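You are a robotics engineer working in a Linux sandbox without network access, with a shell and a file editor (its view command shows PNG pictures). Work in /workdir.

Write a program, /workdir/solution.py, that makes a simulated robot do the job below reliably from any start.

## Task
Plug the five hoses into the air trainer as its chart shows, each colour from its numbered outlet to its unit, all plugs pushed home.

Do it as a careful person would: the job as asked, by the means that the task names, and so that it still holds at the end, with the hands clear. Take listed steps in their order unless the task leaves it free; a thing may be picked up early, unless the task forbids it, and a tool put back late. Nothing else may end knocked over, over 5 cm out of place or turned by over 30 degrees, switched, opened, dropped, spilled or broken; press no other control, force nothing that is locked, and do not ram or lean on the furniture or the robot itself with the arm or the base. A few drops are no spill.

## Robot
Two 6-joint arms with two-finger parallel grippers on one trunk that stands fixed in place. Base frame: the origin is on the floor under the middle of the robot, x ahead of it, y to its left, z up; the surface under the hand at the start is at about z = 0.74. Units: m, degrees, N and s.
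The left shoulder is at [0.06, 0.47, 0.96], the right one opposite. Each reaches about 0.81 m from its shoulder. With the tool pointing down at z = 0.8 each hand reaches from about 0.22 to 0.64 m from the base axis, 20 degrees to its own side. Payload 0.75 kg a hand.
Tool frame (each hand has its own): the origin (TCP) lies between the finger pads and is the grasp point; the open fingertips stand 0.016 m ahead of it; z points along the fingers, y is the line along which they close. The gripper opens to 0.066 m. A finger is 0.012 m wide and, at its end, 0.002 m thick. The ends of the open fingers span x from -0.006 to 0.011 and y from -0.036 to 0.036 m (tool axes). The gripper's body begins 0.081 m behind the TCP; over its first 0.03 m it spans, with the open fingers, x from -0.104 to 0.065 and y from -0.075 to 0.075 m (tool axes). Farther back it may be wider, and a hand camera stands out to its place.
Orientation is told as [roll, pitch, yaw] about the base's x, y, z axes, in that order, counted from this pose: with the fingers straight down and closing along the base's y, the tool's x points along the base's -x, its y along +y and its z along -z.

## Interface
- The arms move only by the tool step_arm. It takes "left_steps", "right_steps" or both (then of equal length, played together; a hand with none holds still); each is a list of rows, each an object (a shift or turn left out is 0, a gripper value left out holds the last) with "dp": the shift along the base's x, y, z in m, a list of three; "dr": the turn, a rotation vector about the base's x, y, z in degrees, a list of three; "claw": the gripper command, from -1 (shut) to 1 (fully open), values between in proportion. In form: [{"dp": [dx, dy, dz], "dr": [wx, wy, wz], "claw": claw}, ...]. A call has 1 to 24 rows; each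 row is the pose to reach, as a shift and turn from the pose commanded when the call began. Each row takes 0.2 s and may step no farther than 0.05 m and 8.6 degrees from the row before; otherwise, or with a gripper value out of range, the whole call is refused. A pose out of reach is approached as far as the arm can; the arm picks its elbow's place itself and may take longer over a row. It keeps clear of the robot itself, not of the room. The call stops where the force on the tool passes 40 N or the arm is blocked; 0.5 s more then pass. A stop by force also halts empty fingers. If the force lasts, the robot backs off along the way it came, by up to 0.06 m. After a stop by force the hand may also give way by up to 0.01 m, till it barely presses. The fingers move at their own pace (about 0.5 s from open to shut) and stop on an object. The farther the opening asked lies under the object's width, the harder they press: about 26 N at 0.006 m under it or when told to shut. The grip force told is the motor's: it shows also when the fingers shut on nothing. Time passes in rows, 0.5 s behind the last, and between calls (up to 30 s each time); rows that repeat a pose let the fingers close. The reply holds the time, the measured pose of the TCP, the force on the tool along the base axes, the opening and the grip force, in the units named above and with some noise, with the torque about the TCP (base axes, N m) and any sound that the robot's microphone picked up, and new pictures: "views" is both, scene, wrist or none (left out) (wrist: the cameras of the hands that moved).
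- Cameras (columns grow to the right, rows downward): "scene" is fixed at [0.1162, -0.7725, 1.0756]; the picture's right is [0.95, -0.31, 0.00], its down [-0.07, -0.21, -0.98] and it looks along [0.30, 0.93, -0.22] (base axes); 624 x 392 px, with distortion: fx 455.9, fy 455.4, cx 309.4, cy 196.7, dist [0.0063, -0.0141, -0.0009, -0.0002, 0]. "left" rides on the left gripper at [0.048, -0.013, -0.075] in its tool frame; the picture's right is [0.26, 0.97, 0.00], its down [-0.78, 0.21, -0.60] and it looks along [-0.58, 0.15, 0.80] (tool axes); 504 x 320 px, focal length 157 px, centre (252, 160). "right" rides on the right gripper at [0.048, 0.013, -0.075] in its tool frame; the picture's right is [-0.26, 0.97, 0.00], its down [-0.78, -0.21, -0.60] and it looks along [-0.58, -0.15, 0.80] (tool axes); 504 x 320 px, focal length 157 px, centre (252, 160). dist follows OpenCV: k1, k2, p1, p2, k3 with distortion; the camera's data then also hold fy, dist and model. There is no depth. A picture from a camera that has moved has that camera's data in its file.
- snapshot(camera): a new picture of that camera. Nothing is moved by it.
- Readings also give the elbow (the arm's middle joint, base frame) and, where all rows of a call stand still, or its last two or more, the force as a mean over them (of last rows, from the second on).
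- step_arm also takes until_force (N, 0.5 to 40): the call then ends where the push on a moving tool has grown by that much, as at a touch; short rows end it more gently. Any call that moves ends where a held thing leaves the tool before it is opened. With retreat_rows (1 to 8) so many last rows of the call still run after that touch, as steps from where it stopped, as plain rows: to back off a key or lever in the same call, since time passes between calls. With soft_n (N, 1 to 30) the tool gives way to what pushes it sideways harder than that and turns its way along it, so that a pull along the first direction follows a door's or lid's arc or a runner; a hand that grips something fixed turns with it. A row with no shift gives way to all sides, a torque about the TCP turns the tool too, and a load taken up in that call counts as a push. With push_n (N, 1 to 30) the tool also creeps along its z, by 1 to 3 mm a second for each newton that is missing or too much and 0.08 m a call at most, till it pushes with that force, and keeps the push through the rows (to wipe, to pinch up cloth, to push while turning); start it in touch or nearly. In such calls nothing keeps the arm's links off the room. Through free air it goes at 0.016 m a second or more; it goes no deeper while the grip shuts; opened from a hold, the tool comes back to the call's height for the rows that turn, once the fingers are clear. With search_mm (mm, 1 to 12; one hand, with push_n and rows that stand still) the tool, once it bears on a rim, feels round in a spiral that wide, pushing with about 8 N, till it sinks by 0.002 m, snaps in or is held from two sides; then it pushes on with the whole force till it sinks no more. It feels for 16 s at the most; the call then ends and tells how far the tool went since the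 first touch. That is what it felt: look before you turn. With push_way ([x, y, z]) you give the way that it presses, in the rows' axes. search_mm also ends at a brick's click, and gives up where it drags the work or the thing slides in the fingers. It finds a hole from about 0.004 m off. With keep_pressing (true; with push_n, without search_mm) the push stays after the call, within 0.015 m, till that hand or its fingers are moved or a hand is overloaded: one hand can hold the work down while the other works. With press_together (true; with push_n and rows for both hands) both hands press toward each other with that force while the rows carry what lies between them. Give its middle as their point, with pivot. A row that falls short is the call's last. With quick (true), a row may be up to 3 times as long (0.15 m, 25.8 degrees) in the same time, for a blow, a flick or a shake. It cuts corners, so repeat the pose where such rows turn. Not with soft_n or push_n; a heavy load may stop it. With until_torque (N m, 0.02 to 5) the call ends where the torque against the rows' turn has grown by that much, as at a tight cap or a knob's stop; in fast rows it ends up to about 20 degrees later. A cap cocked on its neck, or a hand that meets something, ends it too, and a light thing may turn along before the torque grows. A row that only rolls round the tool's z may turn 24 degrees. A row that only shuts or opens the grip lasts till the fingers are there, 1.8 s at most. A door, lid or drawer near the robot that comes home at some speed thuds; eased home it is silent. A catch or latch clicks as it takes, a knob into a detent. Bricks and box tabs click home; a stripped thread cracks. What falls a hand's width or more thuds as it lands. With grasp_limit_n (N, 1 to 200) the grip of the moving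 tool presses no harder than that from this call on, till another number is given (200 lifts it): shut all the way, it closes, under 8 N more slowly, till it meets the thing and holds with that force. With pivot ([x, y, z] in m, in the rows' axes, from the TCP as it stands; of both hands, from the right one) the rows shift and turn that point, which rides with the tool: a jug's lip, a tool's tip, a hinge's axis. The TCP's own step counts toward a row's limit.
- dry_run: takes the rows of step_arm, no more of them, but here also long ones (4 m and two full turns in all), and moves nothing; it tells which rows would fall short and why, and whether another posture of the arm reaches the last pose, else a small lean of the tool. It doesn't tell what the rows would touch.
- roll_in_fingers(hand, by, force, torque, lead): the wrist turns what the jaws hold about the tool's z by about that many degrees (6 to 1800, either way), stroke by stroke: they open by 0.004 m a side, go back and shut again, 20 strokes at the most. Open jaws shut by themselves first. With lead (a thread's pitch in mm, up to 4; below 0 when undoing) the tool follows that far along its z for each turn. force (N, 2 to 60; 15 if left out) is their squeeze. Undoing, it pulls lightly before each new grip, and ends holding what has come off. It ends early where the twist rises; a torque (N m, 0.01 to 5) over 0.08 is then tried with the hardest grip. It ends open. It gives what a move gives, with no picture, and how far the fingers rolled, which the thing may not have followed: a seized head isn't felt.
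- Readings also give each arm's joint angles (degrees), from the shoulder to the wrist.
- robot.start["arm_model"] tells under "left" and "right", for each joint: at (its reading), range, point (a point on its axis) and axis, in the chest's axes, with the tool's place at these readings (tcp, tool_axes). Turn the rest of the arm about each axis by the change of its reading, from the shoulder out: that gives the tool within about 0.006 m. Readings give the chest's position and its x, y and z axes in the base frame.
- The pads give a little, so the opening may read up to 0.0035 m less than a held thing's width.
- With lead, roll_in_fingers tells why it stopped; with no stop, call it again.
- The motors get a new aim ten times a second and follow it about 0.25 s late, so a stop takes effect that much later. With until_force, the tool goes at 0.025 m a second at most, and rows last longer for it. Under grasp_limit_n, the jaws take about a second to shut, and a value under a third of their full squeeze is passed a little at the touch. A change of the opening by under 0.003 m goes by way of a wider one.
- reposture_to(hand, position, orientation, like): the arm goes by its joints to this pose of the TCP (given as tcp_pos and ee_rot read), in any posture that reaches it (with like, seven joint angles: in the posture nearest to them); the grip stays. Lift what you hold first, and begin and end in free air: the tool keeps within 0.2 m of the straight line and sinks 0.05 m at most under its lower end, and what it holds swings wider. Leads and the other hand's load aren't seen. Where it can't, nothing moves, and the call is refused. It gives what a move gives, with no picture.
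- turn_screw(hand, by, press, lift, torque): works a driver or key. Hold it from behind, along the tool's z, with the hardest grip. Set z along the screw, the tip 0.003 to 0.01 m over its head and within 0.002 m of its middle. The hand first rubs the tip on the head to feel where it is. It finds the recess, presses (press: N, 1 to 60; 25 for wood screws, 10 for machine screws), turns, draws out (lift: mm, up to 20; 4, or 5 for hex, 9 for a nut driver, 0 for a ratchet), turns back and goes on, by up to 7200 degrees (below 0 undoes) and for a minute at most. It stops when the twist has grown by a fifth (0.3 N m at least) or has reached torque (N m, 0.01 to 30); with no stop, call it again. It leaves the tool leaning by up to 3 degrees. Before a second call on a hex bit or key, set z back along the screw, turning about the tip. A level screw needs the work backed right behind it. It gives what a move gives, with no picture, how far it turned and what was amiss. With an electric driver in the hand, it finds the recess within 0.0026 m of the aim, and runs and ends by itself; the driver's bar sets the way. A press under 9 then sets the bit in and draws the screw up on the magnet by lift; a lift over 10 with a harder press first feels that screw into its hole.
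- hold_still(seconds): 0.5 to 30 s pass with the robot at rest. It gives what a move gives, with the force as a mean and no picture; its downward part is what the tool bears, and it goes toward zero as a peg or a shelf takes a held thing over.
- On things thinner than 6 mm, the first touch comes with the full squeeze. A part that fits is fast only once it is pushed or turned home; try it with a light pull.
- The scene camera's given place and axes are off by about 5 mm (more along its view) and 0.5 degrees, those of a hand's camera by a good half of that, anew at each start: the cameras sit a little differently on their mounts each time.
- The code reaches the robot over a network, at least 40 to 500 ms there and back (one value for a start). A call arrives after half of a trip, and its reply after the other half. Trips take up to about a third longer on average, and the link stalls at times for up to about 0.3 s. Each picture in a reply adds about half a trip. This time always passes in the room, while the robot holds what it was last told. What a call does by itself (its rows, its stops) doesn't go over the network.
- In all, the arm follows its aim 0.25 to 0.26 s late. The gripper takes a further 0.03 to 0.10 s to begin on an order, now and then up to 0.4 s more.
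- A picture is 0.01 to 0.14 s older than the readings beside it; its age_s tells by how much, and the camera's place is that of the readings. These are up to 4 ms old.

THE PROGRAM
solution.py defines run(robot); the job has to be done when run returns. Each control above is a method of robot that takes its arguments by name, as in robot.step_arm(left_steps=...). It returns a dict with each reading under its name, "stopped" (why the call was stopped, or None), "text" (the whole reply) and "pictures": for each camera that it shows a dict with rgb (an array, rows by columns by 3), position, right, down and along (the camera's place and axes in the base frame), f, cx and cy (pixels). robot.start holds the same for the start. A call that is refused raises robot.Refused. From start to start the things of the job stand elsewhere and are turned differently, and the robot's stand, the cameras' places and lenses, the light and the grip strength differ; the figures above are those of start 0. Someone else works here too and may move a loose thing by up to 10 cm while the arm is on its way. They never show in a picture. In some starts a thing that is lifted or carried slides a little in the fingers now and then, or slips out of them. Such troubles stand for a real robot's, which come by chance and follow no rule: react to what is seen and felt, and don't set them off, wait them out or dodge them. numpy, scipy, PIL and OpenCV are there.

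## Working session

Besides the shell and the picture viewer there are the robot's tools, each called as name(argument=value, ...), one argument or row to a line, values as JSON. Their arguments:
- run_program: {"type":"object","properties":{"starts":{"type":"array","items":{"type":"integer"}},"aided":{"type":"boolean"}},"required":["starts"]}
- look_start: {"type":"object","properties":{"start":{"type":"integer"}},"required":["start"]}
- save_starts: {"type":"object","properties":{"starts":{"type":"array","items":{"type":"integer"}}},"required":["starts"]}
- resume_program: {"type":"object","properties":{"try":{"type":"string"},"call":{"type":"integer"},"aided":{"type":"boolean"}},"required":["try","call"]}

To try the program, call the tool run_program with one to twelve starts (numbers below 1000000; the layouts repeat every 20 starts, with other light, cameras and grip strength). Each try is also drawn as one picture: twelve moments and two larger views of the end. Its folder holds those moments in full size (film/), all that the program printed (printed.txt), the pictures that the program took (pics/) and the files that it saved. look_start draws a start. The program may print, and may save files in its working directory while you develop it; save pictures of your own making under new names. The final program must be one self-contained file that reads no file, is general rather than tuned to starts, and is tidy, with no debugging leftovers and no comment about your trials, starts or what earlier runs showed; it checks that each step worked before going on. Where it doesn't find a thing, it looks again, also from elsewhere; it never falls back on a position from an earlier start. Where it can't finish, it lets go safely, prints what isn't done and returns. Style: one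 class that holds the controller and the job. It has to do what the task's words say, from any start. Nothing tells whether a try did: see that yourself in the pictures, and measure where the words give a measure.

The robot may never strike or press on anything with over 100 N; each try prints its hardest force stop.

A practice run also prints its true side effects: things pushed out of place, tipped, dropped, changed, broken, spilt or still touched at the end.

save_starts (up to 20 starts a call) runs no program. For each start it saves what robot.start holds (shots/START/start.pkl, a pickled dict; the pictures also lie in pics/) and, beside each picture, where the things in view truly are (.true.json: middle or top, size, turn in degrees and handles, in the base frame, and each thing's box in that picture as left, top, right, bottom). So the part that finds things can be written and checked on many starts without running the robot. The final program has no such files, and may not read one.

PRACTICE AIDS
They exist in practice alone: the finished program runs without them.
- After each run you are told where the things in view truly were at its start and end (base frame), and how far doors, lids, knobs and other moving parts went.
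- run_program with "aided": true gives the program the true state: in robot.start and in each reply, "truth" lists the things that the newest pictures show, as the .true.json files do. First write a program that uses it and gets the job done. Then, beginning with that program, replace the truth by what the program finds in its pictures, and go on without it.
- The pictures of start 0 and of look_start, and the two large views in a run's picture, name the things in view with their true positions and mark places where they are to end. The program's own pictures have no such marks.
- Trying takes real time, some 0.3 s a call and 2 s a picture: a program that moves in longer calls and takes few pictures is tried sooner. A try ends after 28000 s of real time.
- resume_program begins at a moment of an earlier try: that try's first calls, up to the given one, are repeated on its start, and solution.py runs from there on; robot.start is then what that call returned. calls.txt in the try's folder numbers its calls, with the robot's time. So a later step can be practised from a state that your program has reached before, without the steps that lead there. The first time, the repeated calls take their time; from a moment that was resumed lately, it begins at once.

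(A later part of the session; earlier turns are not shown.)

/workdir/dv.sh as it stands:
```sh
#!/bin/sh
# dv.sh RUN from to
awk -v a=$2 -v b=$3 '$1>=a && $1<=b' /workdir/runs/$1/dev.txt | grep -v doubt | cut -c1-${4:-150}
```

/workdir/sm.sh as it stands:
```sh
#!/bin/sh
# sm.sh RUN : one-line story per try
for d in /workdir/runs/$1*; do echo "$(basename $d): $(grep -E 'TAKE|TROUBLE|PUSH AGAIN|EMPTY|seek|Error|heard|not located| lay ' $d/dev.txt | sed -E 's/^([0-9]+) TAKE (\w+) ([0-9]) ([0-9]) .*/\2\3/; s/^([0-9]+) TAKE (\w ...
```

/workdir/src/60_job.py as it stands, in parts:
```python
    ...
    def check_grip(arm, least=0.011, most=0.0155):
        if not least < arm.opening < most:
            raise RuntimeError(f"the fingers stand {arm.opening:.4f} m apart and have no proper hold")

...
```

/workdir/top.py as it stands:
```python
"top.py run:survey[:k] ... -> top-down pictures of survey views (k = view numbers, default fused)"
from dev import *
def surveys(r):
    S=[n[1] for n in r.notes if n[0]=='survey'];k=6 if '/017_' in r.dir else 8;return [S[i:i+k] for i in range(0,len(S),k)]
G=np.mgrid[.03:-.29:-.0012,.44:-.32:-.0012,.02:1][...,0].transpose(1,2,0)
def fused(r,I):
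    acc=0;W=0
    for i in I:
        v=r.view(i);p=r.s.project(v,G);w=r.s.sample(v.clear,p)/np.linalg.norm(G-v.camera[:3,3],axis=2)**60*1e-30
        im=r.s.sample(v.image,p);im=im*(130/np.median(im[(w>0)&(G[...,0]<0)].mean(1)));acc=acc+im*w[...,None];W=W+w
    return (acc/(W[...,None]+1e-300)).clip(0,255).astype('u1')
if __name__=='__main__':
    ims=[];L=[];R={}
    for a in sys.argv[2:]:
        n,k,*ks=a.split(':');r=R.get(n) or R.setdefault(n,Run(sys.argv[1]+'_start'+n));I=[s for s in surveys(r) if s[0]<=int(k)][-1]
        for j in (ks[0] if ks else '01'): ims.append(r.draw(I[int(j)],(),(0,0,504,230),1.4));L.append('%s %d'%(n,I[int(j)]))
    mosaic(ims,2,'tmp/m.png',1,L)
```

run_program(
  starts=[82,83,84,94,98,80,81,90,93,97],
  aided=true,
)

```text
start 82: the program ran to its end; ended at 3217 s after 1631 calls; force stops 1, the hardest at 40 N; side effects: none; picture: runs/025_start82/film.png
truly, at the start (base frame, m): green trainer hose middle [0.342, 0.085, 0.746]; green hose plug middle [0.403, 0.179, 0.748], turned -68.0 degrees; green hose plug middle [0.418, 0.136, 0.747], turned -65.0 degrees; yellow trainer hose middle [0.319, -0.156, 0.744]; yellow hose plug middle [0.399, -0.075, 0.747], turned -74.0 degrees; yellow hose plug middle [0.414, -0.127, 0.747], turned -74.0 degrees; red trainer hose middle [0.324, 0.194, 0.744]; red hose plug middle [0.374, 0.295, 0.747], turned -62.0 degrees; red hose plug middle [0.4, 0.248, 0.747], turned -62.0 degrees; blue trainer hose middle [0.341, 0.029, 0.746]; blue hose plug middle [0.454, 0.039, 0.747], turned -118.0 degrees; blue hose plug middle [0.426, -0.006, 0.747], turned -118.0 degrees; black trainer hose middle [0.294, -0.296, 0.744]; black hose plug middle [0.342, -0.194, 0.747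], turned -61.0 degrees; black hose plug middle [0.369, -0.241, 0.747], turned -61.0 degrees
truly, at the end (base frame, m): green trainer hose middle [0.421, 0.128, 0.785]; green hose plug middle [0.49, 0.249, 0.788], turned 93.0 degrees; green hose plug middle [0.49, 0.02, 0.788], turned 86.0 degrees; yellow trainer hose middle [0.394, -0.114, 0.774]; yellow hose plug middle [0.49, -0.017, 0.788], turned -89.0 degrees; yellow hose plug middle [0.489, -0.204, 0.788], turned -92.0 degrees; red trainer hose middle [0.42, 0.032, 0.783]; red hose plug middle [0.49, 0.174, 0.788], turned -87.0 degrees; red hose plug middle [0.49, -0.054, 0.788], turned -89.0 degrees; blue trainer hose middle [0.414, -0.007, 0.782]; blue hose plug middle [0.49, 0.1, 0.788], turned -90.0 degrees; blue hose plug middle [0.49, -0.088, 0.788], turned -94.0 degrees; black trainer hose middle [0.396, -0.22, 0.768]; black hose plug middle [0.49, -0.125, 0.788], turned -90.0 degrees; black hose plug middle [0.49, -0.285, 0.788], turned -91.0 degrees; caddy end piece middle [0.435, 0.413, 0.83], turned -90.0 degrees
All ten plugs are home.
plugged 10 troubles 9 real 3817 cpu 327 mem 456

start 83: the program ran to its end; ended at 2273 s after 1010 calls; force stops 0; side effects: none; picture: runs/025_start83/film.png
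truly, at the start (base frame, m): green trainer hose middle [0.361, 0.018, 0.749]; green hose plug middle [0.428, 0.105, 0.747], turned -59.0 degrees; green hose plug middle [0.456, 0.059, 0.747], turned -59.0 degrees; yellow trainer hose middle [0.342, -0.205, 0.744]; yellow hose plug middle [0.424, -0.126, 0.747], turned -82.0 degrees; yellow hose plug middle [0.432, -0.18, 0.747], turned -81.0 degrees; red trainer hose middle [0.311, 0.164, 0.744]; red hose plug middle [0.41, 0.219, 0.747], turned -96.0 degrees; red hose plug middle [0.404, 0.165, 0.747], turned -96.0 degrees; blue trainer hose middle [0.317, -0.03, 0.744]; blue hose plug middle [0.427, -0.008, 0.747], turned -114.0 degrees; blue hose plug middle [0.406, -0.057, 0.747], turned -114.0 degrees; black trainer hose middle [0.363, -0.362, 0.744]; black hose plug middle [0.432, -0.272, 0.747], turned -73.0 degrees; black hose plug middle [0.448, -0.324, 0.747], turned -73.0 degrees; caddy end piece middle [0.485, 0.363, 0.83], turned -90.0 degrees
truly, at the end (base frame, m): green trainer hose middle [0.451, 0.082, 0.778]; green hose plug middle [0.54, 0.199, 0.788], turned -88.0 degrees; green hose plug middle [0.54, -0.03, 0.788], turned -92.0 degrees; yellow trainer hose middle [0.447, -0.173, 0.774]; yellow hose plug middle [0.54, -0.067, 0.788], turned -89.0 degrees; yellow hose plug middle [0.54, -0.254, 0.788], turned -93.0 degrees; red trainer hose middle [0.453, 0.002, 0.783]; red hose plug middle [0.54, 0.125, 0.788], turned -89.0 degrees; red hose plug middle [0.54, -0.103, 0.788], turned -91.0 degrees; blue trainer hose middle [0.447, -0.056, 0.776]; blue hose plug middle [0.54, 0.05, 0.788], turned -89.0 degrees; blue hose plug middle [0.54, -0.138, 0.788], turned -92.0 degrees; black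 trainer hose middle [0.446, -0.27, 0.77]; black hose plug middle [0.54, -0.175, 0.788], turned -90.0 degrees; black hose plug middle [0.54, -0.334, 0.788], turned -92.0 degrees; caddy end piece middle [0.485, 0.363, 0.83], turned -90.0 degrees
All ten plugs are home.
plugged 10 troubles 0 real 2512 cpu 230 mem 456

start 84: the program ran to its end; ended at 1247 s after 620 calls; force stops 0; side effects: none; picture: runs/025_start84/film.png
truly, at the start (base frame, m): green trainer hose middle [0.338, 0.165, 0.744]; green hose plug middle [0.44, 0.211, 0.747], turned -102.0 degrees; green hose plug middle [0.43, 0.158, 0.747], turned -101.0 degrees; yellow trainer hose middle [0.307, -0.047, 0.747]; yellow hose plug middle [0.421, -0.034, 0.747], turned -118.0 degrees; yellow hose plug middle [0.393, -0.082, 0.747], turned -119.0 degrees; red trainer hose middle [0.253, 0.198, 0.744]; red hose plug middle [0.325, 0.289, 0.747], turned -72.0 degrees; red hose plug middle [0.342, 0.228, 0.747], turned -77.0 degrees; blue trainer hose middle [0.313, 0.006, 0.746]; blue hose plug middle [0.407, 0.068, 0.748], turned -91.0 degrees; blue hose plug middle [0.403, 0.024, 0.748], turned -87.0 degrees; black trainer hose middle [0.311, -0.202, 0.744]; black hose plug middle [0.421, -0.175, 0.747], turned -112.0 degrees; black hose plug middle [0.401, -0.225, 0.747], turned -112.0 degrees; caddy end piece middle [0.435, 0.463, 0.83], turned -90.0 degrees
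truly, at the end (base frame, m): green trainer hose middle [0.404, 0.177, 0.781]; green hose plug middle [0.49, 0.3, 0.788], turned -89.0 degrees; green hose plug middle [0.49, 0.07, 0.788], turned -92.0 degrees; yellow trainer hose middle [0.396, -0.074, 0.779]; yellow hose plug middle [0.49, 0.033, 0.788], turned -89.0 degrees; yellow hose plug middle [0.49, -0.154, 0.788], turned -92.0 degrees; red trainer hose middle [0.403, 0.102, 0.787]; red hose plug middle [0.49, 0.225, 0.788], turned -89.0 degrees; red hose plug middle [0.49, -0.002, 0.788], turned -92.0 degrees; blue trainer hose middle [0.398, 0.043, 0.774]; blue hose plug middle [0.49, 0.15, 0.788], turned -89.0 degrees; blue hose plug middle [0.49, -0.039, 0.788], turned -92.0 degrees; black trainer hose middle [0.395, -0.171, 0.772]; black hose plug middle [0.49, -0.075, 0.788], turned -89.0 degrees; black hose plug middle [0.49, -0.235, 0.788], turned -91.0 degrees; caddy end piece middle [0.435, 0.463, 0.83], turned -90.0 degrees
All ten plugs are home.
plugged 10 troubles 0 real 1526 cpu 138 mem 457

start 94: the program ran to its end; ended at 1418 s after 734 calls; force stops 0; side effects: none; picture: runs/025_start94/film.png
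truly, at the start (base frame, m): green trainer hose middle [0.343, 0.122, 0.746]; green hose plug middle [0.418, 0.208, 0.748], turned -74.0 degrees; green hose plug middle [0.426, 0.159, 0.747], turned -74.0 degrees; yellow trainer hose middle [0.288, -0.071, 0.744]; yellow hose plug middle [0.381, -0.006, 0.747], turned -90.0 degrees; yellow hose plug middle [0.381, -0.06, 0.747], turned -90.0 degrees; red trainer hose middle [0.325, 0.294, 0.744]; red hose plug middle [0.437, 0.308, 0.747], turned -118.0 degrees; red hose plug middle [0.412, 0.26, 0.747], turned -118.0 degrees; blue trainer hose middle [0.308, 0.041, 0.747]; blue hose plug middle [0.418, 0.065, 0.747], turned -111.0 degrees; blue hose plug middle [0.397, 0.024, 0.747], turned -108.0 degrees; black trainer hose middle [0.374, -0.2, 0.744]; black hose plug middle [0.427, -0.1, 0.747], turned -63.0 degrees; black hose plug middle [0.451, -0.148, 0.747], turned -63.0 degrees; caddy end piece middle [0.435, 0.463, 0.83], turned -90.0 degrees
truly, at the end (base frame, m): green trainer hose middle [0.389, 0.017, 0.78]; green hose plug middle [0.478, -0.014, 0.751], turned 119.0 degrees; green hose plug middle [0.49, 0.069, 0.788], turned 94.0 degrees; yellow trainer hose middle [0.397, -0.073, 0.773]; yellow hose plug middle [0.49, 0.033, 0.788], turned -89.0 degrees; yellow hose plug middle [0.49, -0.154, 0.788], turned -92.0 degrees; red trainer hose middle [0.406, 0.103, 0.801]; red hose plug middle [0.49, 0.224, 0.788], turned -89.0 degrees; red hose plug middle [0.49, -0.002, 0.788], turned -92.0 degrees; blue trainer hose middle [0.398, 0.042, 0.776]; blue hose plug middle [0.49, 0.15, 0.788], turned -89.0 degrees; blue hose plug middle [0.49, -0.038, 0.788], turned -92.0 degrees; black trainer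 hose middle [0.396, -0.171, 0.769]; black hose plug middle [0.49, -0.075, 0.788], turned -90.0 degrees; black hose plug middle [0.49, -0.235, 0.788], turned -91.0 degrees; caddy end piece middle [0.435, 0.463, 0.83], turned -90.0 degrees
Not done: not home at both ends: green.
plugged 9 troubles 2 real 1662 cpu 188 mem 456

start 98: the program ran to its end; ended at 1271 s after 651 calls; force stops 0; side effects: none; picture: runs/025_start98/film.png
truly, at the start (base frame, m): green trainer hose middle [0.276, 0.105, 0.744]; green hose plug middle [0.352, 0.189, 0.747], turned -77.0 degrees; green hose plug middle [0.364, 0.136, 0.747], turned -77.0 degrees; yellow trainer hose middle [0.293, -0.07, 0.744]; yellow hose plug middle [0.393, -0.017, 0.747], turned -98.0 degrees; yellow hose plug middle [0.386, -0.071, 0.747], turned -98.0 degrees; red trainer hose middle [0.329, 0.222, 0.744]; red hose plug middle [0.425, 0.282, 0.747], turned -81.0 degrees; red hose plug middle [0.433, 0.228, 0.747], turned -81.0 degrees; blue trainer hose middle [0.334, 0.077, 0.744]; blue hose plug middle [0.434, 0.125, 0.747], turned -111.0 degrees; blue hose plug middle [0.414, 0.075, 0.747], turned -112.0 degrees; black trainer hose middle [0.328, -0.144, 0.744]; black hose plug middle [0.438, -0.117, 0.747], turned -112.0 degrees; black hose plug middle [0.418, -0.167, 0.747], turned -112.0 degrees
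truly, at the end (base frame, m): green trainer hose middle [0.403, 0.177, 0.783]; green hose plug middle [0.49, 0.299, 0.788], turned -88.0 degrees; green hose plug middle [0.49, 0.07, 0.788], turned -93.0 degrees; yellow trainer hose middle [0.397, -0.073, 0.777]; yellow hose plug middle [0.49, 0.033, 0.788], turned -89.0 degrees; yellow hose plug middle [0.49, -0.155, 0.788], turned -92.0 degrees; red trainer hose middle [0.401, 0.107, 0.787]; red hose plug middle [0.49, 0.225, 0.788], turned -88.0 degrees; red hose plug middle [0.49, -0.003, 0.788], turned -91.0 degrees; blue trainer hose middle [0.4, 0.039, 0.783]; blue hose plug middle [0.49, 0.15, 0.788], turned -89.0 degrees; blue hose plug middle [0.49, -0.039, 0.788], turned -92.0 degrees; black trainer hose middle [0.396, -0.171, 0.771]; black hose plug middle [0.49, -0.075, 0.788], turned -90.0 degrees; black hose plug middle [0.49, -0.235, 0.788], turned -91.0 degrees; caddy end piece middle [0.435, 0.463, 0.83], turned -90.0 degrees
All ten plugs are home.
plugged 10 troubles 0 real 1524 cpu 154 mem 458

start 80: the program ran to its end; ended at 1486 s after 701 calls; force stops 0; side effects: none; picture: runs/025_start80/film.png
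truly, at the start (base frame, m): green trainer hose middle [0.365, 0.045, 0.744]; green hose plug middle [0.411, 0.148, 0.747], turned -59.0 degrees; green hose plug middle [0.438, 0.102, 0.747], turned -59.0 degrees; yellow trainer hose middle [0.297, -0.129, 0.744]; yellow hose plug middle [0.373, -0.045, 0.747], turned -78.0 degrees; yellow hose plug middle [0.385, -0.098, 0.747], turned -78.0 degrees; red trainer hose middle [0.33, 0.221, 0.744]; red hose plug middle [0.398, 0.312, 0.747], turned -72.0 degrees; red hose plug middle [0.414, 0.26, 0.747], turned -72.0 degrees; blue trainer hose middle [0.347, -0.023, 0.746]; blue hose plug middle [0.444, 0.02, 0.747], turned -77.0 degrees; blue hose plug middle [0.456, -0.033, 0.747], turned -78.0 degrees; black trainer hose middle [0.344, -0.271, 0.744]; black hose plug middle [0.444, -0.22, 0.747], turned -98.0 degrees; black hose plug middle [0.436, -0.273, 0.747], turned -98.0 degrees; caddy end piece middle [0.435, 0.413, 0.83], turned -90.0 degrees
truly, at the end (base frame, m): green trainer hose middle [0.404, 0.128, 0.781]; green hose plug middle [0.49, 0.25, 0.788], turned -89.0 degrees; green hose plug middle [0.49, 0.02, 0.788], turned -92.0 degrees; yellow trainer hose middle [0.396, -0.124, 0.78]; yellow hose plug middle [0.49, -0.017, 0.788], turned -89.0 degrees; yellow hose plug middle [0.49, -0.204, 0.788], turned -92.0 degrees; red trainer hose middle [0.403, 0.052, 0.79]; red hose plug middle [0.49, 0.175, 0.788], turned -89.0 degrees; red hose plug middle [0.49, -0.052, 0.788], turned -92.0 degrees; blue trainer hose middle [0.397, 0.011, 0.772]; blue hose plug middle [0.49, 0.1, 0.788], turned -89.0 degrees; blue hose plug middle [0.49, -0.088, 0.788], turned -91.0 degrees; black trainer hose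 middle [0.395, -0.221, 0.775]; black hose plug middle [0.49, -0.125, 0.788], turned -89.0 degrees; black hose plug middle [0.49, -0.284, 0.788], turned -92.0 degrees; caddy end piece middle [0.435, 0.413, 0.83], turned -90.0 degrees
All ten plugs are home.
plugged 10 troubles 0 real 1713 cpu 157 mem 456

start 81: the program ran to its end; ended at 1882 s after 880 calls; force stops 0; side effects: none; picture: runs/025_start81/film.png
truly, at the start (base frame, m): green trainer hose middle [0.328, 0.163, 0.744]; green hose plug middle [0.392, 0.256, 0.747], turned -70.0 degrees; green hose plug middle [0.411, 0.205, 0.747], turned -69.0 degrees; yellow trainer hose middle [0.298, -0.073, 0.744]; yellow hose plug middle [0.363, 0.017, 0.747], turned -70.0 degrees; yellow hose plug middle [0.361, -0.011, 0.747], turned -54.0 degrees; red trainer hose middle [0.312, 0.417, 0.744]; red hose plug middle [0.425, 0.426, 0.747], turned -121.0 degrees; red hose plug middle [0.397, 0.379, 0.747], turned -121.0 degrees; blue trainer hose middle [0.282, 0.057, 0.746]; blue hose plug middle [0.373, 0.124, 0.748], turned -88.0 degrees; blue hose plug middle [0.374, 0.072, 0.747], turned -87.0 degrees; black trainer hose middle [0.417, -0.281, 0.738]; black hose plug middle [0.409, -0.17, 0.748], turned -26.0 degrees; black hose plug middle [0.376, -0.211, 0.749], turned 13.0 degrees; caddy end piece middle [0.435, 0.513, 0.83], turned -90.0 degrees
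truly, at the end (base frame, m): green trainer hose middle [0.404, 0.227, 0.781]; green hose plug middle [0.49, 0.35, 0.788], turned -89.0 degrees; green hose plug middle [0.49, 0.12, 0.788], turned -92.0 degrees; yellow trainer hose middle [0.398, -0.024, 0.772]; yellow hose plug middle [0.49, 0.083, 0.788], turned -89.0 degrees; yellow hose plug middle [0.49, -0.104, 0.788], turned -92.0 degrees; red trainer hose middle [0.403, 0.153, 0.785]; red hose plug middle [0.49, 0.275, 0.788], turned -89.0 degrees; red hose plug middle [0.49, 0.048, 0.788], turned -93.0 degrees; blue trainer hose middle [0.398, 0.093, 0.777]; blue hose plug middle [0.49, 0.2, 0.788], turned -89.0 degrees; blue hose plug middle [0.49, 0.011, 0.788], turned -91.0 degrees; black trainer hose middle [0.396, -0.119, 0.767]; black hose plug middle [0.49, -0.025, 0.788], turned -89.0 degrees; black hose plug middle [0.49, -0.184, 0.788], turned -92.0 degrees; caddy end piece middle [0.435, 0.513, 0.83], turned -90.0 degrees
All ten plugs are home.
plugged 10 troubles 4 real 2191 cpu 217 mem 456

start 90: the program ran to its end; ended at 1491 s after 759 calls; force stops 0; side effects: none; picture: runs/025_start90/film.png
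truly, at the start (base frame, m): green trainer hose middle [0.366, 0.281, 0.744]; green hose plug middle [0.462, 0.343, 0.747], turned -90.0 degrees; green hose plug middle [0.458, 0.289, 0.747], turned -92.0 degrees; yellow trainer hose middle [0.272, -0.001, 0.746]; yellow hose plug middle [0.382, 0.02, 0.748], turned 136.0 degrees; yellow hose plug middle [0.351, 0.041, 0.747], turned 126.0 degrees; red trainer hose middle [0.261, 0.269, 0.744]; red hose plug middle [0.335, 0.352, 0.747], turned -75.0 degrees; red hose plug middle [0.324, 0.33, 0.747], turned -57.0 degrees; blue trainer hose middle [0.302, 0.067, 0.747]; blue hose plug middle [0.339, 0.174, 0.748], turned -52.0 degrees; blue hose plug middle [0.367, 0.132, 0.748], turned -52.0 degrees; black trainer hose middle [0.326, -0.088, 0.744]; black hose plug middle [0.432, -0.05, 0.747], turned -106.0 degrees; black hose plug middle [0.417, -0.102, 0.747], turned -106.0 degrees; caddy end piece middle [0.435, 0.563, 0.83], turned -90.0 degrees
truly, at the end (base frame, m): green trainer hose middle [0.404, 0.277, 0.78]; green hose plug middle [0.49, 0.4, 0.788], turned -89.0 degrees; green hose plug middle [0.49, 0.17, 0.788], turned -92.0 degrees; yellow trainer hose middle [0.399, 0.053, 0.773]; yellow hose plug middle [0.489, -0.054, 0.788], turned 88.0 degrees; yellow hose plug middle [0.49, 0.133, 0.788], turned 91.0 degrees; red trainer hose middle [0.403, 0.203, 0.782]; red hose plug middle [0.49, 0.325, 0.788], turned -89.0 degrees; red hose plug middle [0.49, 0.098, 0.788], turned -92.0 degrees; blue trainer hose middle [0.399, 0.145, 0.771]; blue hose plug middle [0.49, 0.25, 0.788], turned -89.0 degrees; blue hose plug middle [0.49, 0.062, 0.788], turned -92.0 degrees; black trainer hose middle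 [0.395, -0.071, 0.773]; black hose plug middle [0.49, 0.025, 0.788], turned -90.0 degrees; black hose plug middle [0.49, -0.135, 0.788], turned -91.0 degrees; caddy end piece middle [0.435, 0.563, 0.83], turned -90.0 degrees
All ten plugs are home.
plugged 10 troubles 1 real 1781 cpu 164 mem 457

start 93: the program ran to its end; ended at 1393 s after 666 calls; force stops 0; side effects: none; picture: runs/025_start93/film.png
truly, at the start (base frame, m): green trainer hose middle [0.343, 0.105, 0.744]; green hose plug middle [0.417, 0.189, 0.747], turned -77.0 degrees; green hose plug middle [0.43, 0.137, 0.747], turned -77.0 degrees; yellow trainer hose middle [0.347, -0.116, 0.747]; yellow hose plug middle [0.385, -0.006, 0.748], turned -54.0 degrees; yellow hose plug middle [0.431, -0.069, 0.748], turned -67.0 degrees; red trainer hose middle [0.365, 0.268, 0.744]; red hose plug middle [0.436, 0.355, 0.747], turned -75.0 degrees; red hose plug middle [0.451, 0.303, 0.747], turned -75.0 degrees; blue trainer hose middle [0.348, -0.003, 0.746]; blue hose plug middle [0.421, 0.086, 0.747], turned -73.0 degrees; blue hose plug middle [0.434, 0.031, 0.748], turned -75.0 degrees; black trainer hose middle [0.294, -0.225, 0.745]; black hose plug middle [0.399, -0.197, 0.748], turned -111.0 degrees; black hose plug middle [0.385, -0.235, 0.747], turned -104.0 degrees
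truly, at the end (base frame, m): green trainer hose middle [0.409, 0.177, 0.769]; green hose plug middle [0.49, 0.3, 0.788], turned -90.0 degrees; green hose plug middle [0.49, 0.07, 0.788], turned -92.0 degrees; yellow trainer hose middle [0.397, -0.072, 0.774]; yellow hose plug middle [0.49, 0.033, 0.788], turned -89.0 degrees; yellow hose plug middle [0.49, -0.154, 0.788], turned -92.0 degrees; red trainer hose middle [0.403, 0.102, 0.779]; red hose plug middle [0.49, 0.225, 0.788], turned -89.0 degrees; red hose plug middle [0.49, -0.002, 0.788], turned -92.0 degrees; blue trainer hose middle [0.4, 0.043, 0.768]; blue hose plug middle [0.49, 0.15, 0.788], turned -88.0 degrees; blue hose plug middle [0.49, -0.038, 0.788], turned -92.0 degrees; black trainer hose middle [0.396, -0.169, 0.77]; black hose plug middle [0.49, -0.075, 0.788], turned -90.0 degrees; black hose plug middle [0.49, -0.234, 0.788], turned -91.0 degrees; caddy end piece middle [0.435, 0.463, 0.83], turned -90.0 degrees
All ten plugs are home.
plugged 10 troubles 1 real 1660 cpu 158 mem 457

start 97: the program ran to its end; ended at 1522 s after 703 calls; force stops 0; side effects: none; picture: runs/025_start97/film.png
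truly, at the start (base frame, m): green trainer hose middle [0.344, 0.161, 0.746]; green hose plug middle [0.432, 0.232, 0.747], turned -86.0 degrees; green hose plug middle [0.434, 0.179, 0.748], turned -86.0 degrees; yellow trainer hose middle [0.37, -0.061, 0.744]; yellow hose plug middle [0.443, 0.026, 0.747], turned -75.0 degrees; yellow hose plug middle [0.456, -0.026, 0.747], turned -75.0 degrees; red trainer hose middle [0.302, 0.358, 0.744]; red hose plug middle [0.41, 0.391, 0.747], turned -109.0 degrees; red hose plug middle [0.393, 0.339, 0.747], turned -109.0 degrees; blue trainer hose middle [0.294, 0.065, 0.745]; blue hose plug middle [0.392, 0.111, 0.748], turned -102.0 degrees; blue hose plug middle [0.386, 0.077, 0.747], turned -90.0 degrees; black trainer hose middle [0.349, -0.179, 0.744]; black hose plug middle [0.437, -0.109, 0.747], turned -87.0 degrees; black hose plug middle [0.441, -0.163, 0.747], turned -87.0 degrees; caddy end piece middle [0.435, 0.513, 0.83], turned -90.0 degrees
truly, at the end (base frame, m): green trainer hose middle [0.406, 0.228, 0.771]; green hose plug middle [0.49, 0.349, 0.788], turned -88.0 degrees; green hose plug middle [0.49, 0.12, 0.788], turned -92.0 degrees; yellow trainer hose middle [0.399, -0.022, 0.767]; yellow hose plug middle [0.49, 0.083, 0.788], turned -89.0 degrees; yellow hose plug middle [0.49, -0.104, 0.788], turned -92.0 degrees; red trainer hose middle [0.403, 0.153, 0.781]; red hose plug middle [0.49, 0.275, 0.788], turned -89.0 degrees; red hose plug middle [0.49, 0.048, 0.788], turned -92.0 degrees; blue trainer hose middle [0.401, 0.096, 0.765]; blue hose plug middle [0.49, 0.2, 0.788], turned -89.0 degrees; blue hose plug middle [0.49, 0.012, 0.788], turned -92.0 degrees; black trainer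 hose middle [0.416, -0.116, 0.785]; black hose plug middle [0.49, -0.026, 0.788], turned -88.0 degrees; black hose plug middle [0.49, -0.185, 0.788], turned -91.0 degrees; caddy end piece middle [0.435, 0.513, 0.83], turned -90.0 degrees
All ten plugs are home.
plugged 10 troubles 0 real 1768 cpu 154 mem 457
```

```bash
cd /workdir; sed -i "s|k=6 if '/017_' in r.dir else 8;|k=6 if '/017_' in r.dir else 8 if int(r.dir.split('/')[-1][:3])<25 else 10;|" top.py; sort -n tmp/mem.txt | tail -1; sh sm.sh 025 | sed -E 's/; the commanded pose[^;]*//g; s/the (left|right) hand was stopped: stopped in row [0-9]+ \((left|right) hand\)://g; s/ m apart and have no proper hold//g; s/[0-9]+ not located;//g'
```

```text
3847.98
025_start80: black9;black7;blue2;blue6;yellow8;yellow4;green0;green3;red5;563:red1-tug;599:red1-tug;634:red1-None;
025_start81: black7;118 seek black [-0.06 -0.06  0.  ];black9;130 TROUBLE the fingers stand 0.0000;black9;163 TROUBLE the fingers stand 0.0000;black9;195 TROUBLE something lies under the fingertips;black9;227 TROUBLE something lies under the fingertips;black9;lay;294 seat 9 black EMPTY 0.06;black9;yellow8;yellow4;blue6;blue2;green3;green0;red5;red1;856 PUSH AGAIN 7 0.0128;
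025_start82: black9;black7;yellow8;yellow4;blue6;blue2;green3;442 PUSH AGAIN 3 0.0118;481:green0-tug;524 seek green [-0.11 -0.02  0.  ];524:green0-tug;red5;615:red1-tug;red1;green0;718 TROUBLE something lies under the fingertips;green0;lay;760 TROUBLE  the arm was blocked;785:green0-tug;green0;832 TROUBLE something lies under the fingertips;green0;lay;873 ['heard: pop'];873 TROUBLE  the arm was blocked;880 PUSH AGAIN 2 0.0127;905 PUSH AGAIN 4 0.0125;932 seat 6 blue EMPTY 0.11;966 seek blue [-0.02 -0.03  0.  ];green0;lay;985 TROUBLE  the arm was blocked;1015 seek blue [-0.02  0.    0.  ];1015:blue6-tug;blue6;1066 TROUBLE  the arm was blocked;1097 seek blue [-0.08  0.15  0.  ];1097:blue6-None;1114 TROUBLE  the force on the tool passed its limit at 40 N (the readings are from after the stop);1146 seek blue [-0.06  0.06  0.  ];blue6;1225:green0-tug;1228 TROUBLE the fingers have no room at the green plug;1271:green0-tug;1286 TROUBLE  the arm was blocked;1309:green0-tug;1325 ['heard: pop'];1330 PUSH AGAIN 2 0.0105;1356 seat 3 green EMPTY 0.01;1365 PUSH AGAIN 7 0.0130;green0;lay;green0;green3;1550 PUSH AGAIN 1 0.0128;1578 PUSH AGAIN 4 0.0107;1602 PUSH AGAIN 5 0.0126;
025_start83: black9;91 PUSH AGAIN 9 0.0125;black7;yellow8;249 seek yellow [-0.16 -0.05  0.  ];249:yellow4-tug;296 seek yellow [-0.13 -0.05  0.  ];296:yellow4-tug;339 seek yellow [-0.13 -0.05  0.  ];339:yellow4-tug;yellow4;blue6;blue2;green3;green0;670:red5-None;lay;red5;769:red1-None;lay;red1;lay;red1;lay;893:red1-None;lay;red1;987 PUSH AGAIN 7 0.0128;
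025_start84: black9;black7;yellow8;yellow4;blue6;blue2;green3;green0;red5;red1;
025_start90: black9;black7;blue6;blue2;yellow4;yellow8;green3;green0;lay;green0;538 PUSH AGAIN 0 0.0130;red5;590 TROUBLE  the held thing left the tool;613:red5-tug;red5;red1;
025_start93: blue6;blue2;176 seek yellow [-0.12 -0.    0.  ];yellow8;yellow4;black7;black9;360 TROUBLE  the held thing left the tool;black9;green3;green0;red5;red1;
025_start94: black9;black7;yellow8;yellow4;blue6;blue2;green3;red5;511 seek green [-0.02 -0.01  0.  ];red1;592 seek green [-0.02 -0.01  0.  ];619 seek green [-0.02 -0.01  0.  ];green0;623 TROUBLE the fingers have no room at the green plug;653 seek green [-0.02 -0.01  0.  ];653:green0-None;656 TROUBLE the fingers have no room at the green plug;706 seek green [-0.02 -0.01  0.  ];733 seek green [-0.02 -0.01  0.  ];
025_start97: black9;black7;green3;202 PUSH AGAIN 3 0.0130;green0;blue2;blue6;419 seek yellow [-0.05 -0.07  0.  ];427 seek yellow [-0.07 -0.02  0.  ];yellow8;465 PUSH AGAIN 8 0.0046;yellow4;red5;red1;678 PUSH AGAIN 7 0.0124;
025_start98: black9;black7;yellow8;227 seek yellow [-0.13 -0.05  0.  ];yellow4;blue6;blue2;green3;green0;504:red5-tug;red5;red1;
```

```bash
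cd /workdir && for n in 82 94 84; do grep survey runs/025_start$n/dev.txt | cut -d' ' -f1 | head -12 | tr '\n' ' '; echo; done; sh dv.sh 025_start94 360 450 140 | grep -v push; python pl2.py 025 94:315:6 94:400:1 94:460:16 82:481:16 84:280:1 84:335:1 2>&1 | cut -c1-170
```

```text
54 109 166 228 284 339 397 481 516 560 615 651 
54 108 165 218 276 336 391 448 504 565 585 612 
54 108 166 223 282 339 393 446 504 564 
371 seat 2 blue 0.75 (-12.5 152.5 47.9 h1 p0) true(-12.0 153.0 48.0 h1 p0)
391 survey {9: 'black', 7: 'black', 8: 'yellow', 4: 'yellow', 6: 'blue', 2: 'blue'} 4
391   swap green 3 [0, 3]
391   swap green 0 [0, 3]
391   green 3 (-153.3 152.3 7.5 h115 p-0) score 0.70 drawback -12.0 snag 0 left t20 o0.021 s3 cost 6.7
391 TAKE green 3 3 left
395 not located
395 again (-151.3 153.1 8.3 h113 p-4) 0.75
395 refined (-152.4 152.2 6.5 h116 p1) true(-153.1 152.2 8.0 h-68 p0)
395   grip 10 0.021 3 cost 8.8 [-151.43  150.24   19.62]
400   at [-0.09 -0.48  2.47] [-3.7  6.1 10.6]
401   at [-0.09 -0.48  2.47] [-1.63  2.11  9.72]
402   closed 0.0137
410 hold 0.0137 (-38.3 71.8 48.1 h-0 p-0) (-38.3 71.6 47.6 h-1 p-1) true(-39.0 72.0 48.0 h179 p-1)
413   aimed (-8, 0) [-2.45  0.45 -0.44] [0.3 0.8 1.2]
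428 seat 3 green 0.58 (-12.1 72.2 48.0 h1 p0) true(-12.0 72.0 48.0 h180 p0)
448 survey {9: 'black', 7: 'black', 8: 'yellow', 4: 'yellow', 6: 'blue', 2: 'blue', 3: 'green'} 3
448   green 0 (-39.1 6.3 8.4 h-9 p-4) score 0.43 drawback -16.0 snag 3 left t33 o0.021 s0 cost 5.0
448   tug green left at [-143.8    76.38   50.54] by [-75.   0. -57.] cost 19.1
448   red 5 (-89.6 263.2 8.2 h-28 p-1) score 0.82 drawback 0.6 snag 0 left t10 o0.030 s5 cost 1.5
448 TAKE red 5 5 left
94:315:6 9.4s 0.3s ('blue', 6, 'left', 'cost 0.3', 6, '(-104 27 8 h-17)', False)
94:400:1 7.0s 0.5s ('green', 3, 'left', 'cost 7.6', 3, '(-153 152 8 h115)', False)
94:460:16 6.1s 1.1s ('red', 5, 'left', 'cost 1.4', 5, '(-89 263 8 h-27)', False)
82:481:16 6.0s 1.0s ('green', 0, 'left', 'cost 17.6', 'tug', '(-54 -3 8 h-15)', array([-0.07,  0.  , -1.  ]))
84:280:1 9.7s 0.3s ('blue', 6, 'right', 'cost 1.4', 6, '(-175 65 10 h104)', False)
84:335:1 8.2s 0.1s ('blue', 2, 'left', 'cost 0.3', 2, '(-107 59 9 h44)', False)
```

View /workdir/tmp/m.png

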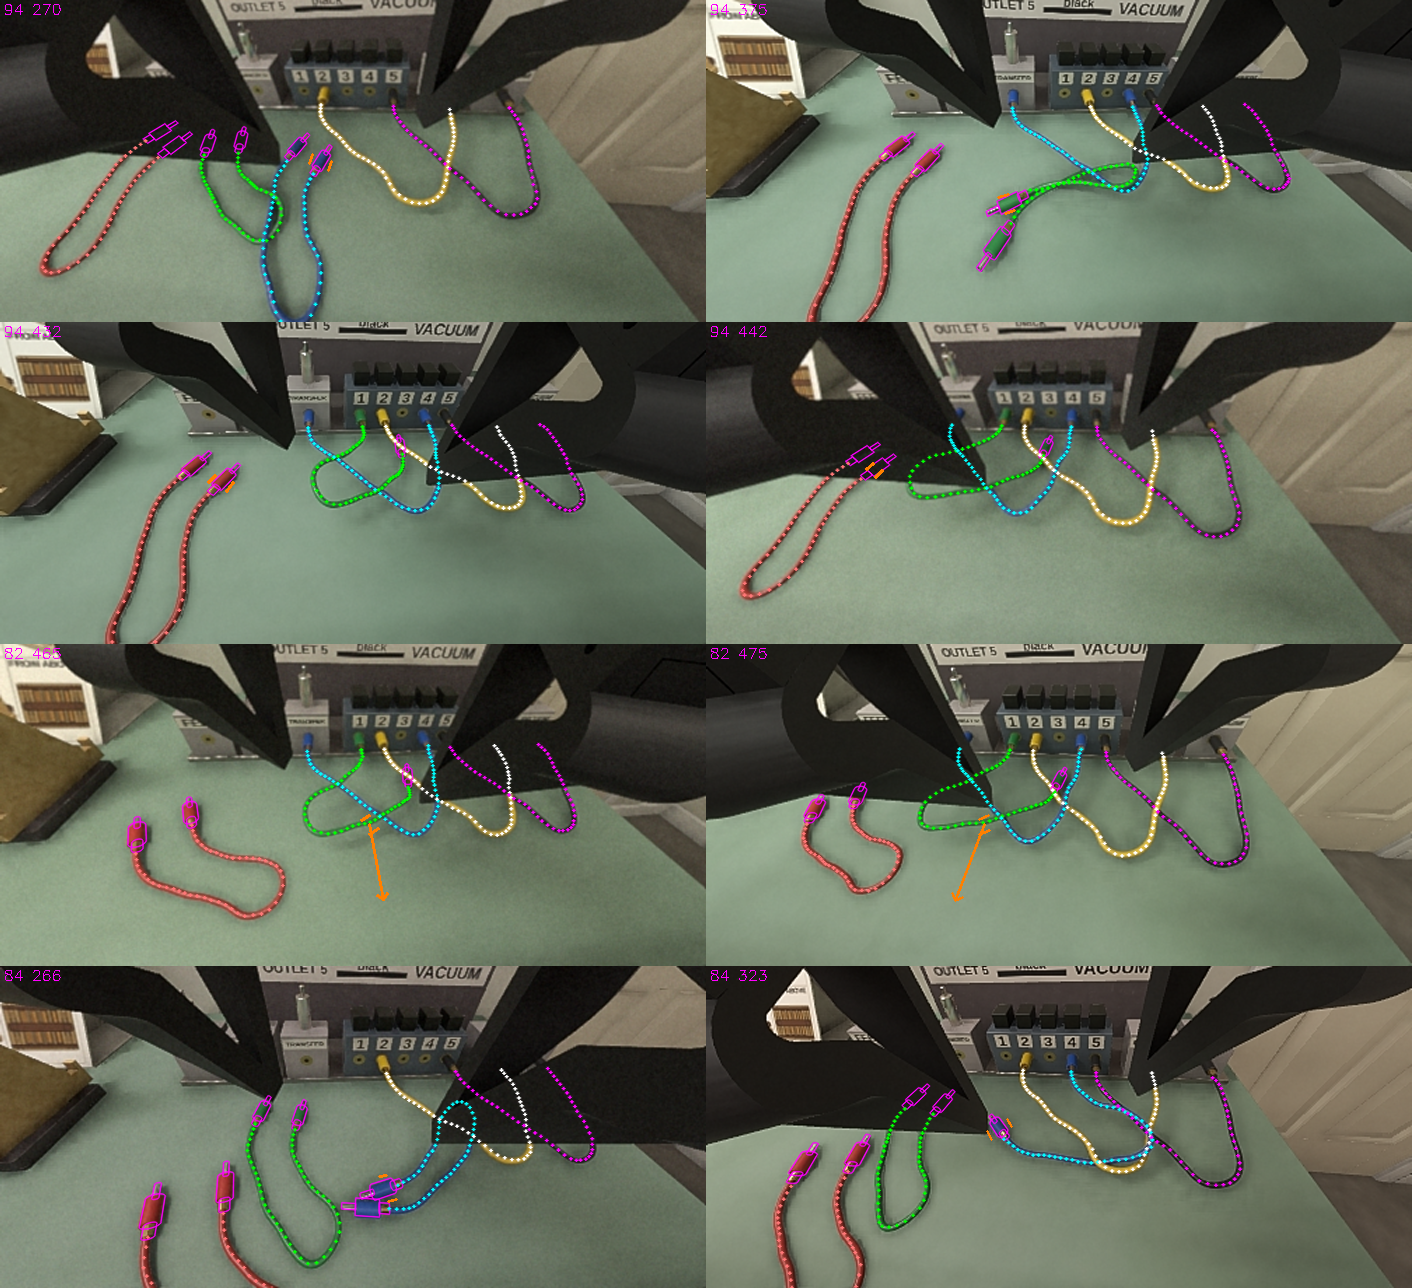

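```bash
cd /workdir && sh dv.sh 025_start81 100 330 150 | grep -v 'survey\|  at' | head -70; python pl2.py 025 81:60:6 81:118:1 81:160:1 81:225:1 2>&1 | cut -c1-170
```

```text
111   black 9 (-57.2 -60.6 25.8 h33 p-25) score 0.32 drawback -16.0 snag 0 right t26 o0.021 s9 cost 6.9
118 seek black [-0.06 -0.06  0.  ]
118   black 9 (-56.6 -60.6 26.0 h33 p-24) score 0.39 drawback -16.0 snag 0 right t40 o0.030 s9 cost 2.6
118 TAKE black 9 9 right
121 again (-56.4 -59.9 25.8 h34 p-23) 0.38
121 refined (-58.8 -63.4 26.9 h37 p-13) true(-58.6 -63.2 27.4 h32 p-11)
121   grip 26 0.021 9 cost 10.7 [-59.03 -59.96  36.31]
130   closed 0.0
130 TROUBLE the fingers stand 0.0000 m apart and have no proper hold
153   black 9 (-60.6 -56.3 17.5 h46 p-29) score 0.50 drawback -16.0 snag 0 right t26 o0.021 s9 cost 6.7
153 TAKE black 9 9 right
156 again (-61.6 -56.4 18.1 h42 p-28) 0.67
156 refined (-62.1 -59.0 15.2 h47 p-17) true(-62.3 -58.4 15.6 h44 p-16)
156   grip 26 0.021 9 cost 7.0 [-66.66 -59.74  25.45]
163   closed 0.0
163 TROUBLE the fingers stand 0.0000 m apart and have no proper hold
186   black 9 (-59.2 -54.3 16.4 h42 p-35) score 0.41 drawback -16.0 snag 0 right t33 o0.021 s9 cost 8.7
186 TAKE black 9 9 right
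189 again (-58.7 -54.8 17.3 h44 p-29) 0.55
189 refined (-58.4 -56.5 13.3 h46 p-21) true(-58.3 -56.3 13.7 h40 p-19)
189   grip 20 0.021 9 cost 10.4 [-63.94 -57.98  24.23]
195 TROUBLE something lies under the fingertips
218   black 9 (-57.6 -53.3 13.8 h40 p-33) score 0.45 drawback -16.0 snag 0 right t33 o0.021 s9 cost 8.8
218 TAKE black 9 9 right
221 again (-57.8 -53.3 13.7 h41 p-28) 0.61
221 refined (-58.7 -56.5 12.2 h44 p-21) true(-59.4 -56.3 12.7 h39 p-20)
221   grip 26 0.021 9 cost 10.8 [-60.89 -54.56  22.  ]
227 TROUBLE something lies under the fingertips
250   black 9 (-58.7 -51.1 13.0 h40 p-31) score 0.47 drawback -16.0 snag 0 right t33 o0.021 s9 cost 10.1
250 TAKE black 9 9 right
253 again (-58.8 -50.5 13.6 h45 p-29) 0.60
253 refined (-59.9 -53.8 10.8 h46 p-20) true(-60.3 -53.4 10.7 h41 p-19)
253   grip 26 0.021 9 cost 10.2 [-63.16 -55.13  21.45]
260   closed 0.0137
267 hold 0.0137 (-38.2 -231.9 47.3 h0 p-0) (-37.5 -231.7 47.3 h1 p3) true(-31.0 -232.0 47.9 h3 p17)
274   aimed (0, 0) [-5.39  3.16 -0.49] [-15.7  -1.   -5. ]
275     push 1 [  -3.84 -227.63   44.47] [-19.96  -3.92  -0.73] 0.0137 False 
276     push 3 [  -3.62 -227.68   44.64] [-19.36   0.45  -6.  ] 0.0137 False 
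277     push 5 [  -3.63 -227.69   44.73] [-19.26   1.47  -6.62] 0.0137 False 
278     push 7 [  -3.52 -227.45   44.73] [-21.1    1.34  -6.89] 0.0137 False 
279     push 9 [  -3.21 -227.6    44.87] [-22.04   0.52  -6.89] 0.0137 False 
280     push 11 [  -2.41 -227.95   45.39] [-22.14   1.91  -7.09] 0.0137 False 
282 face 0.0137 (-25.2 -227.6 46.2 h-0 p-0) (-25.4 -227.3 47.7 h-2 p7) true(-24.0 -227.9 47.8 h4 p27)
285 lay (-140.0 -246.0 11.5 h-29 p0)
294 seat 9 black EMPTY 0.06
314   black 9 (-69.8 -220.4 8.8 h-49 p-5) score 0.72 drawback -16.0 snag 0 right t26 o0.030 s9 cost 0.6
314 TAKE black 9 9 right
318 again (-69.9 -220.2 9.2 h-49 p-9) 0.88
318 refined (-70.6 -218.4 7.3 h-51 p-1) true(-70.3 -218.5 8.0 h-51 p0)
318   grip 33 0.03 9 cost 0.8 [ -76.   -213.98   18.98]
325   closed 0.0133
81:60:6 13.9s 0.2s ('black', 9, 'right', 'cost 0.2', 9, '(-89 -218 10 h60)', False)
81:118:1 12.9s 0.3s ('black', 9, 'right', 'cost 6.9', 9, '(-57 -61 26 h32)', False)
81:160:1 11.5s 0.2s ('black', 9, 'right', 'cost 4.6', 9, '(-61 -56 18 h46)', False)
81:225:1 11.2s 0.5s ('black', 9, 'right', 'cost 4.2', 9, '(-57 -54 14 h41)', False)
```

View /workdir/tmp/m.png

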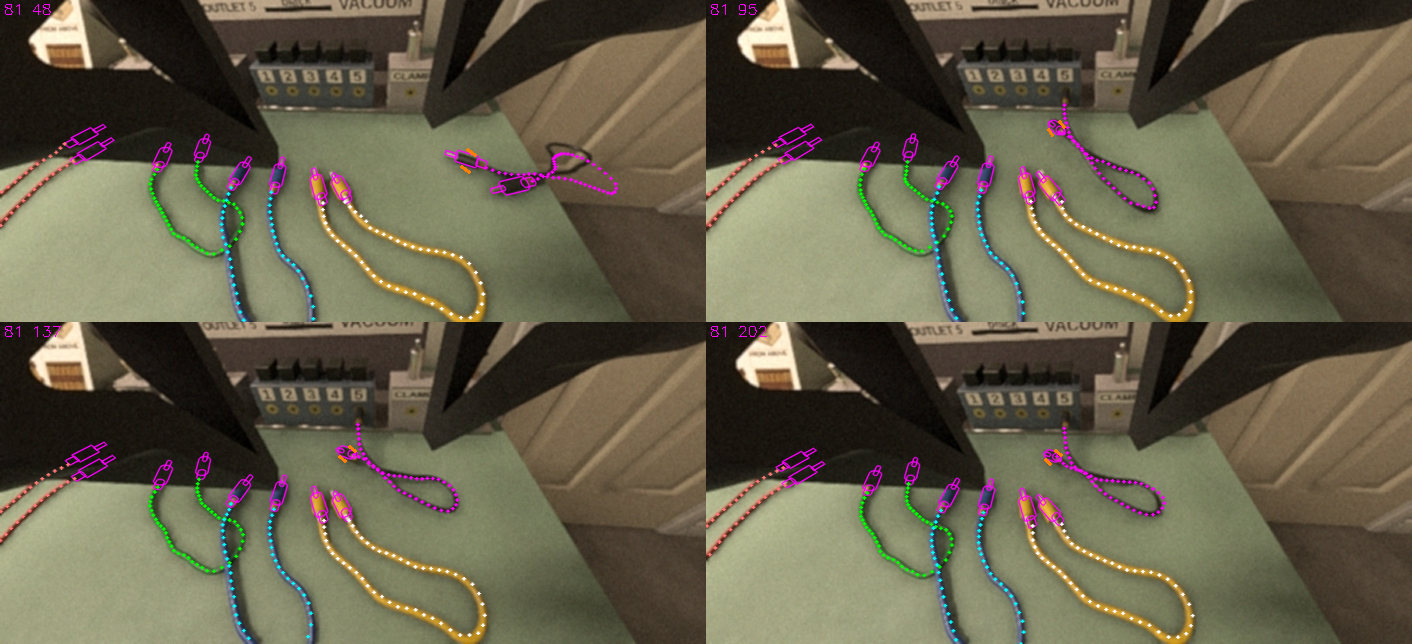

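```bash
cd /workdir && sh dv.sh 025_start83 670 960 150 | grep -v 'survey\|  at\|push\|again' | head -70; python pl2.py 025 83:185:6 83:249:1 83:712:2 83:769:2 83:810:1 83:893:1 80:563:1 80:634:1 2>&1 | cut -c1-170
```

```text
670   red 5 (-147.2 267.4 7.9 h-5 p2) score 0.91 drawback 0.0 snag 0 left t26 o0.030 sNone cost 4.1
670 TAKE red 5 None left
673 refined (-148.2 268.0 7.7 h-5 p-2) true(-148.0 268.2 7.1 h-6 p0)
673   grip 26 0.03 None cost 4.1 [-153.5   268.48   19.51]
679   closed 0.0134
683 lay (-180.0 70.2 11.5 h-29 p-0)
709   red 5 (-177.7 71.8 8.1 h-27 p3) score 0.78 drawback -6.0 snag 0 right t26 o0.030 s5 cost 0.0
709 TAKE red 5 5 right
713 refined (-178.9 72.9 6.8 h-28 p0) true(-178.8 72.9 7.0 h-29 p0)
713   grip 26 0.03 5 cost 0.0 [-183.76   75.45   19.4 ]
719   closed 0.0134
726 hold 0.0134 (-38.1 0.5 47.2 h0 p-0) (-38.2 0.6 46.8 h0 p-1) true(-38.0 -0.0 47.0 h0 p-1)
733   aimed (0, 0) [-0.97 -0.2   0.58] [-3.1 -3.4  1. ]
748 seat 5 red 0.71 (-11.8 0.3 48.0 h0 p1) true(-12.0 -0.0 48.0 h0 p0)
769   red 1 (-171.5 111.9 8.5 h71 p4) score 0.82 drawback -16.0 snag 0 right t26 o0.030 sNone cost 5.0
769 TAKE red 1 None right
772 refined (-172.0 111.5 7.7 h71 p-1) true(-172.7 112.1 8.0 h70 p0)
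772   grip 26 0.03 None cost 5.0 [-173.8   106.48   19.47]
778   closed 0.0134
782 lay (-180.0 120.2 11.5 h21 p-0)
808   red 1 (-169.0 121.0 10.2 h65 p-10) score 0.88 drawback -16.0 snag 0 left t26 o0.030 s1 cost 3.5
808 TAKE red 1 1 left
812 refined (-168.0 120.3 6.9 h70 p0) true(-168.7 121.1 8.0 h67 p0)
812   grip -5 0.03 None cost 7.2 [-167.65  121.21   18.99]
821   closed 0.0134
825 lay (-180.0 109.0 11.5 h19 p0)
851   red 1 (-173.0 118.2 10.3 h67 p-13) score 0.83 drawback -16.0 snag 0 left t26 o0.030 s1 cost 4.9
851 TAKE red 1 1 left
855 refined (-171.8 117.8 6.9 h70 p-0) true(-172.7 118.1 8.0 h69 p0)
855   grip -5 0.03 None cost 10.7 [-171.79  122.09   18.9 ]
863   closed 0.0134
867 lay (-180.0 120.8 11.5 h21 p0)
893   red 1 (-144.4 120.6 20.2 h61 p17) score 0.77 drawback -16.0 snag 0 right t20 o0.030 sNone cost 7.2
893 TAKE red 1 None right
896 refined (-143.5 120.8 19.1 h64 p20) true(-143.8 121.3 19.3 h52 p18)
896   grip 20 0.03 None cost 7.2 [-146.21  115.18   28.27]
903   closed 0.0134
907 lay (-180.0 120.2 11.5 h21 p0)
933   red 1 (-138.7 118.7 8.7 h58 p-6) score 0.70 drawback -16.0 snag 0 left t26 o0.030 s1 cost 4.2
933 TAKE red 1 1 left
937 refined (-138.5 117.6 7.0 h57 p1) true(-139.1 118.3 8.0 h56 p0)
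937   grip 33 0.03 1 cost 7.0 [-144.65  113.25   18.61]
946   closed 0.0134
953 hold 0.0134 (-38.5 226.9 48.1 h-0 p0) (-38.0 227.0 48.1 h-1 p0) true(-37.0 227.0 48.0 h-1 p1)
956   aimed (0, 0) [-1.34 -0.35  0.27] [ 1.1 -2.   1.3]
83:185:6 9.9s 0.2s ('yellow', 8, 'right', 'cost 0.7', 8, '(-119 -79 8 h11)', False)
83:249:1 9.7s 0.2s ('yellow', 4, 'right', 'cost 0.3', 4, '(-135 -46 8 h53)', False)
83:712:2 4.3s 0.1s ('red', 5, 'right', 'cost 0.0', 5, '(-178 72 8 h-27)', False)
83:769:2 3.1s 0.6s ('red', 1, 'right', 'cost 4.0', None, '(-171 112 8 h70)', False)
83:810:1 3.4s 0.6s ('red', 1, 'left', 'cost 1.6', 1, '(-169 121 10 h65)', False)
83:893:1 3.3s 0.3s ('red', 1, 'right', 'cost 4.2', None, '(-144 121 20 h61)', False)
80:563:1 3.3s 0.9s ('red', 1, 'right', 'cost 7.4', 'tug', '(-142 110 11 h62)', array([-0.07,  0.  ,  0.5 ]))
80:634:1 3.5s 1.0s ('red', 1, 'right', 'cost 7.6', 'tug', '(-158 100 11 h72)', array([-0.05,  0.05,  0.5 ]))
```

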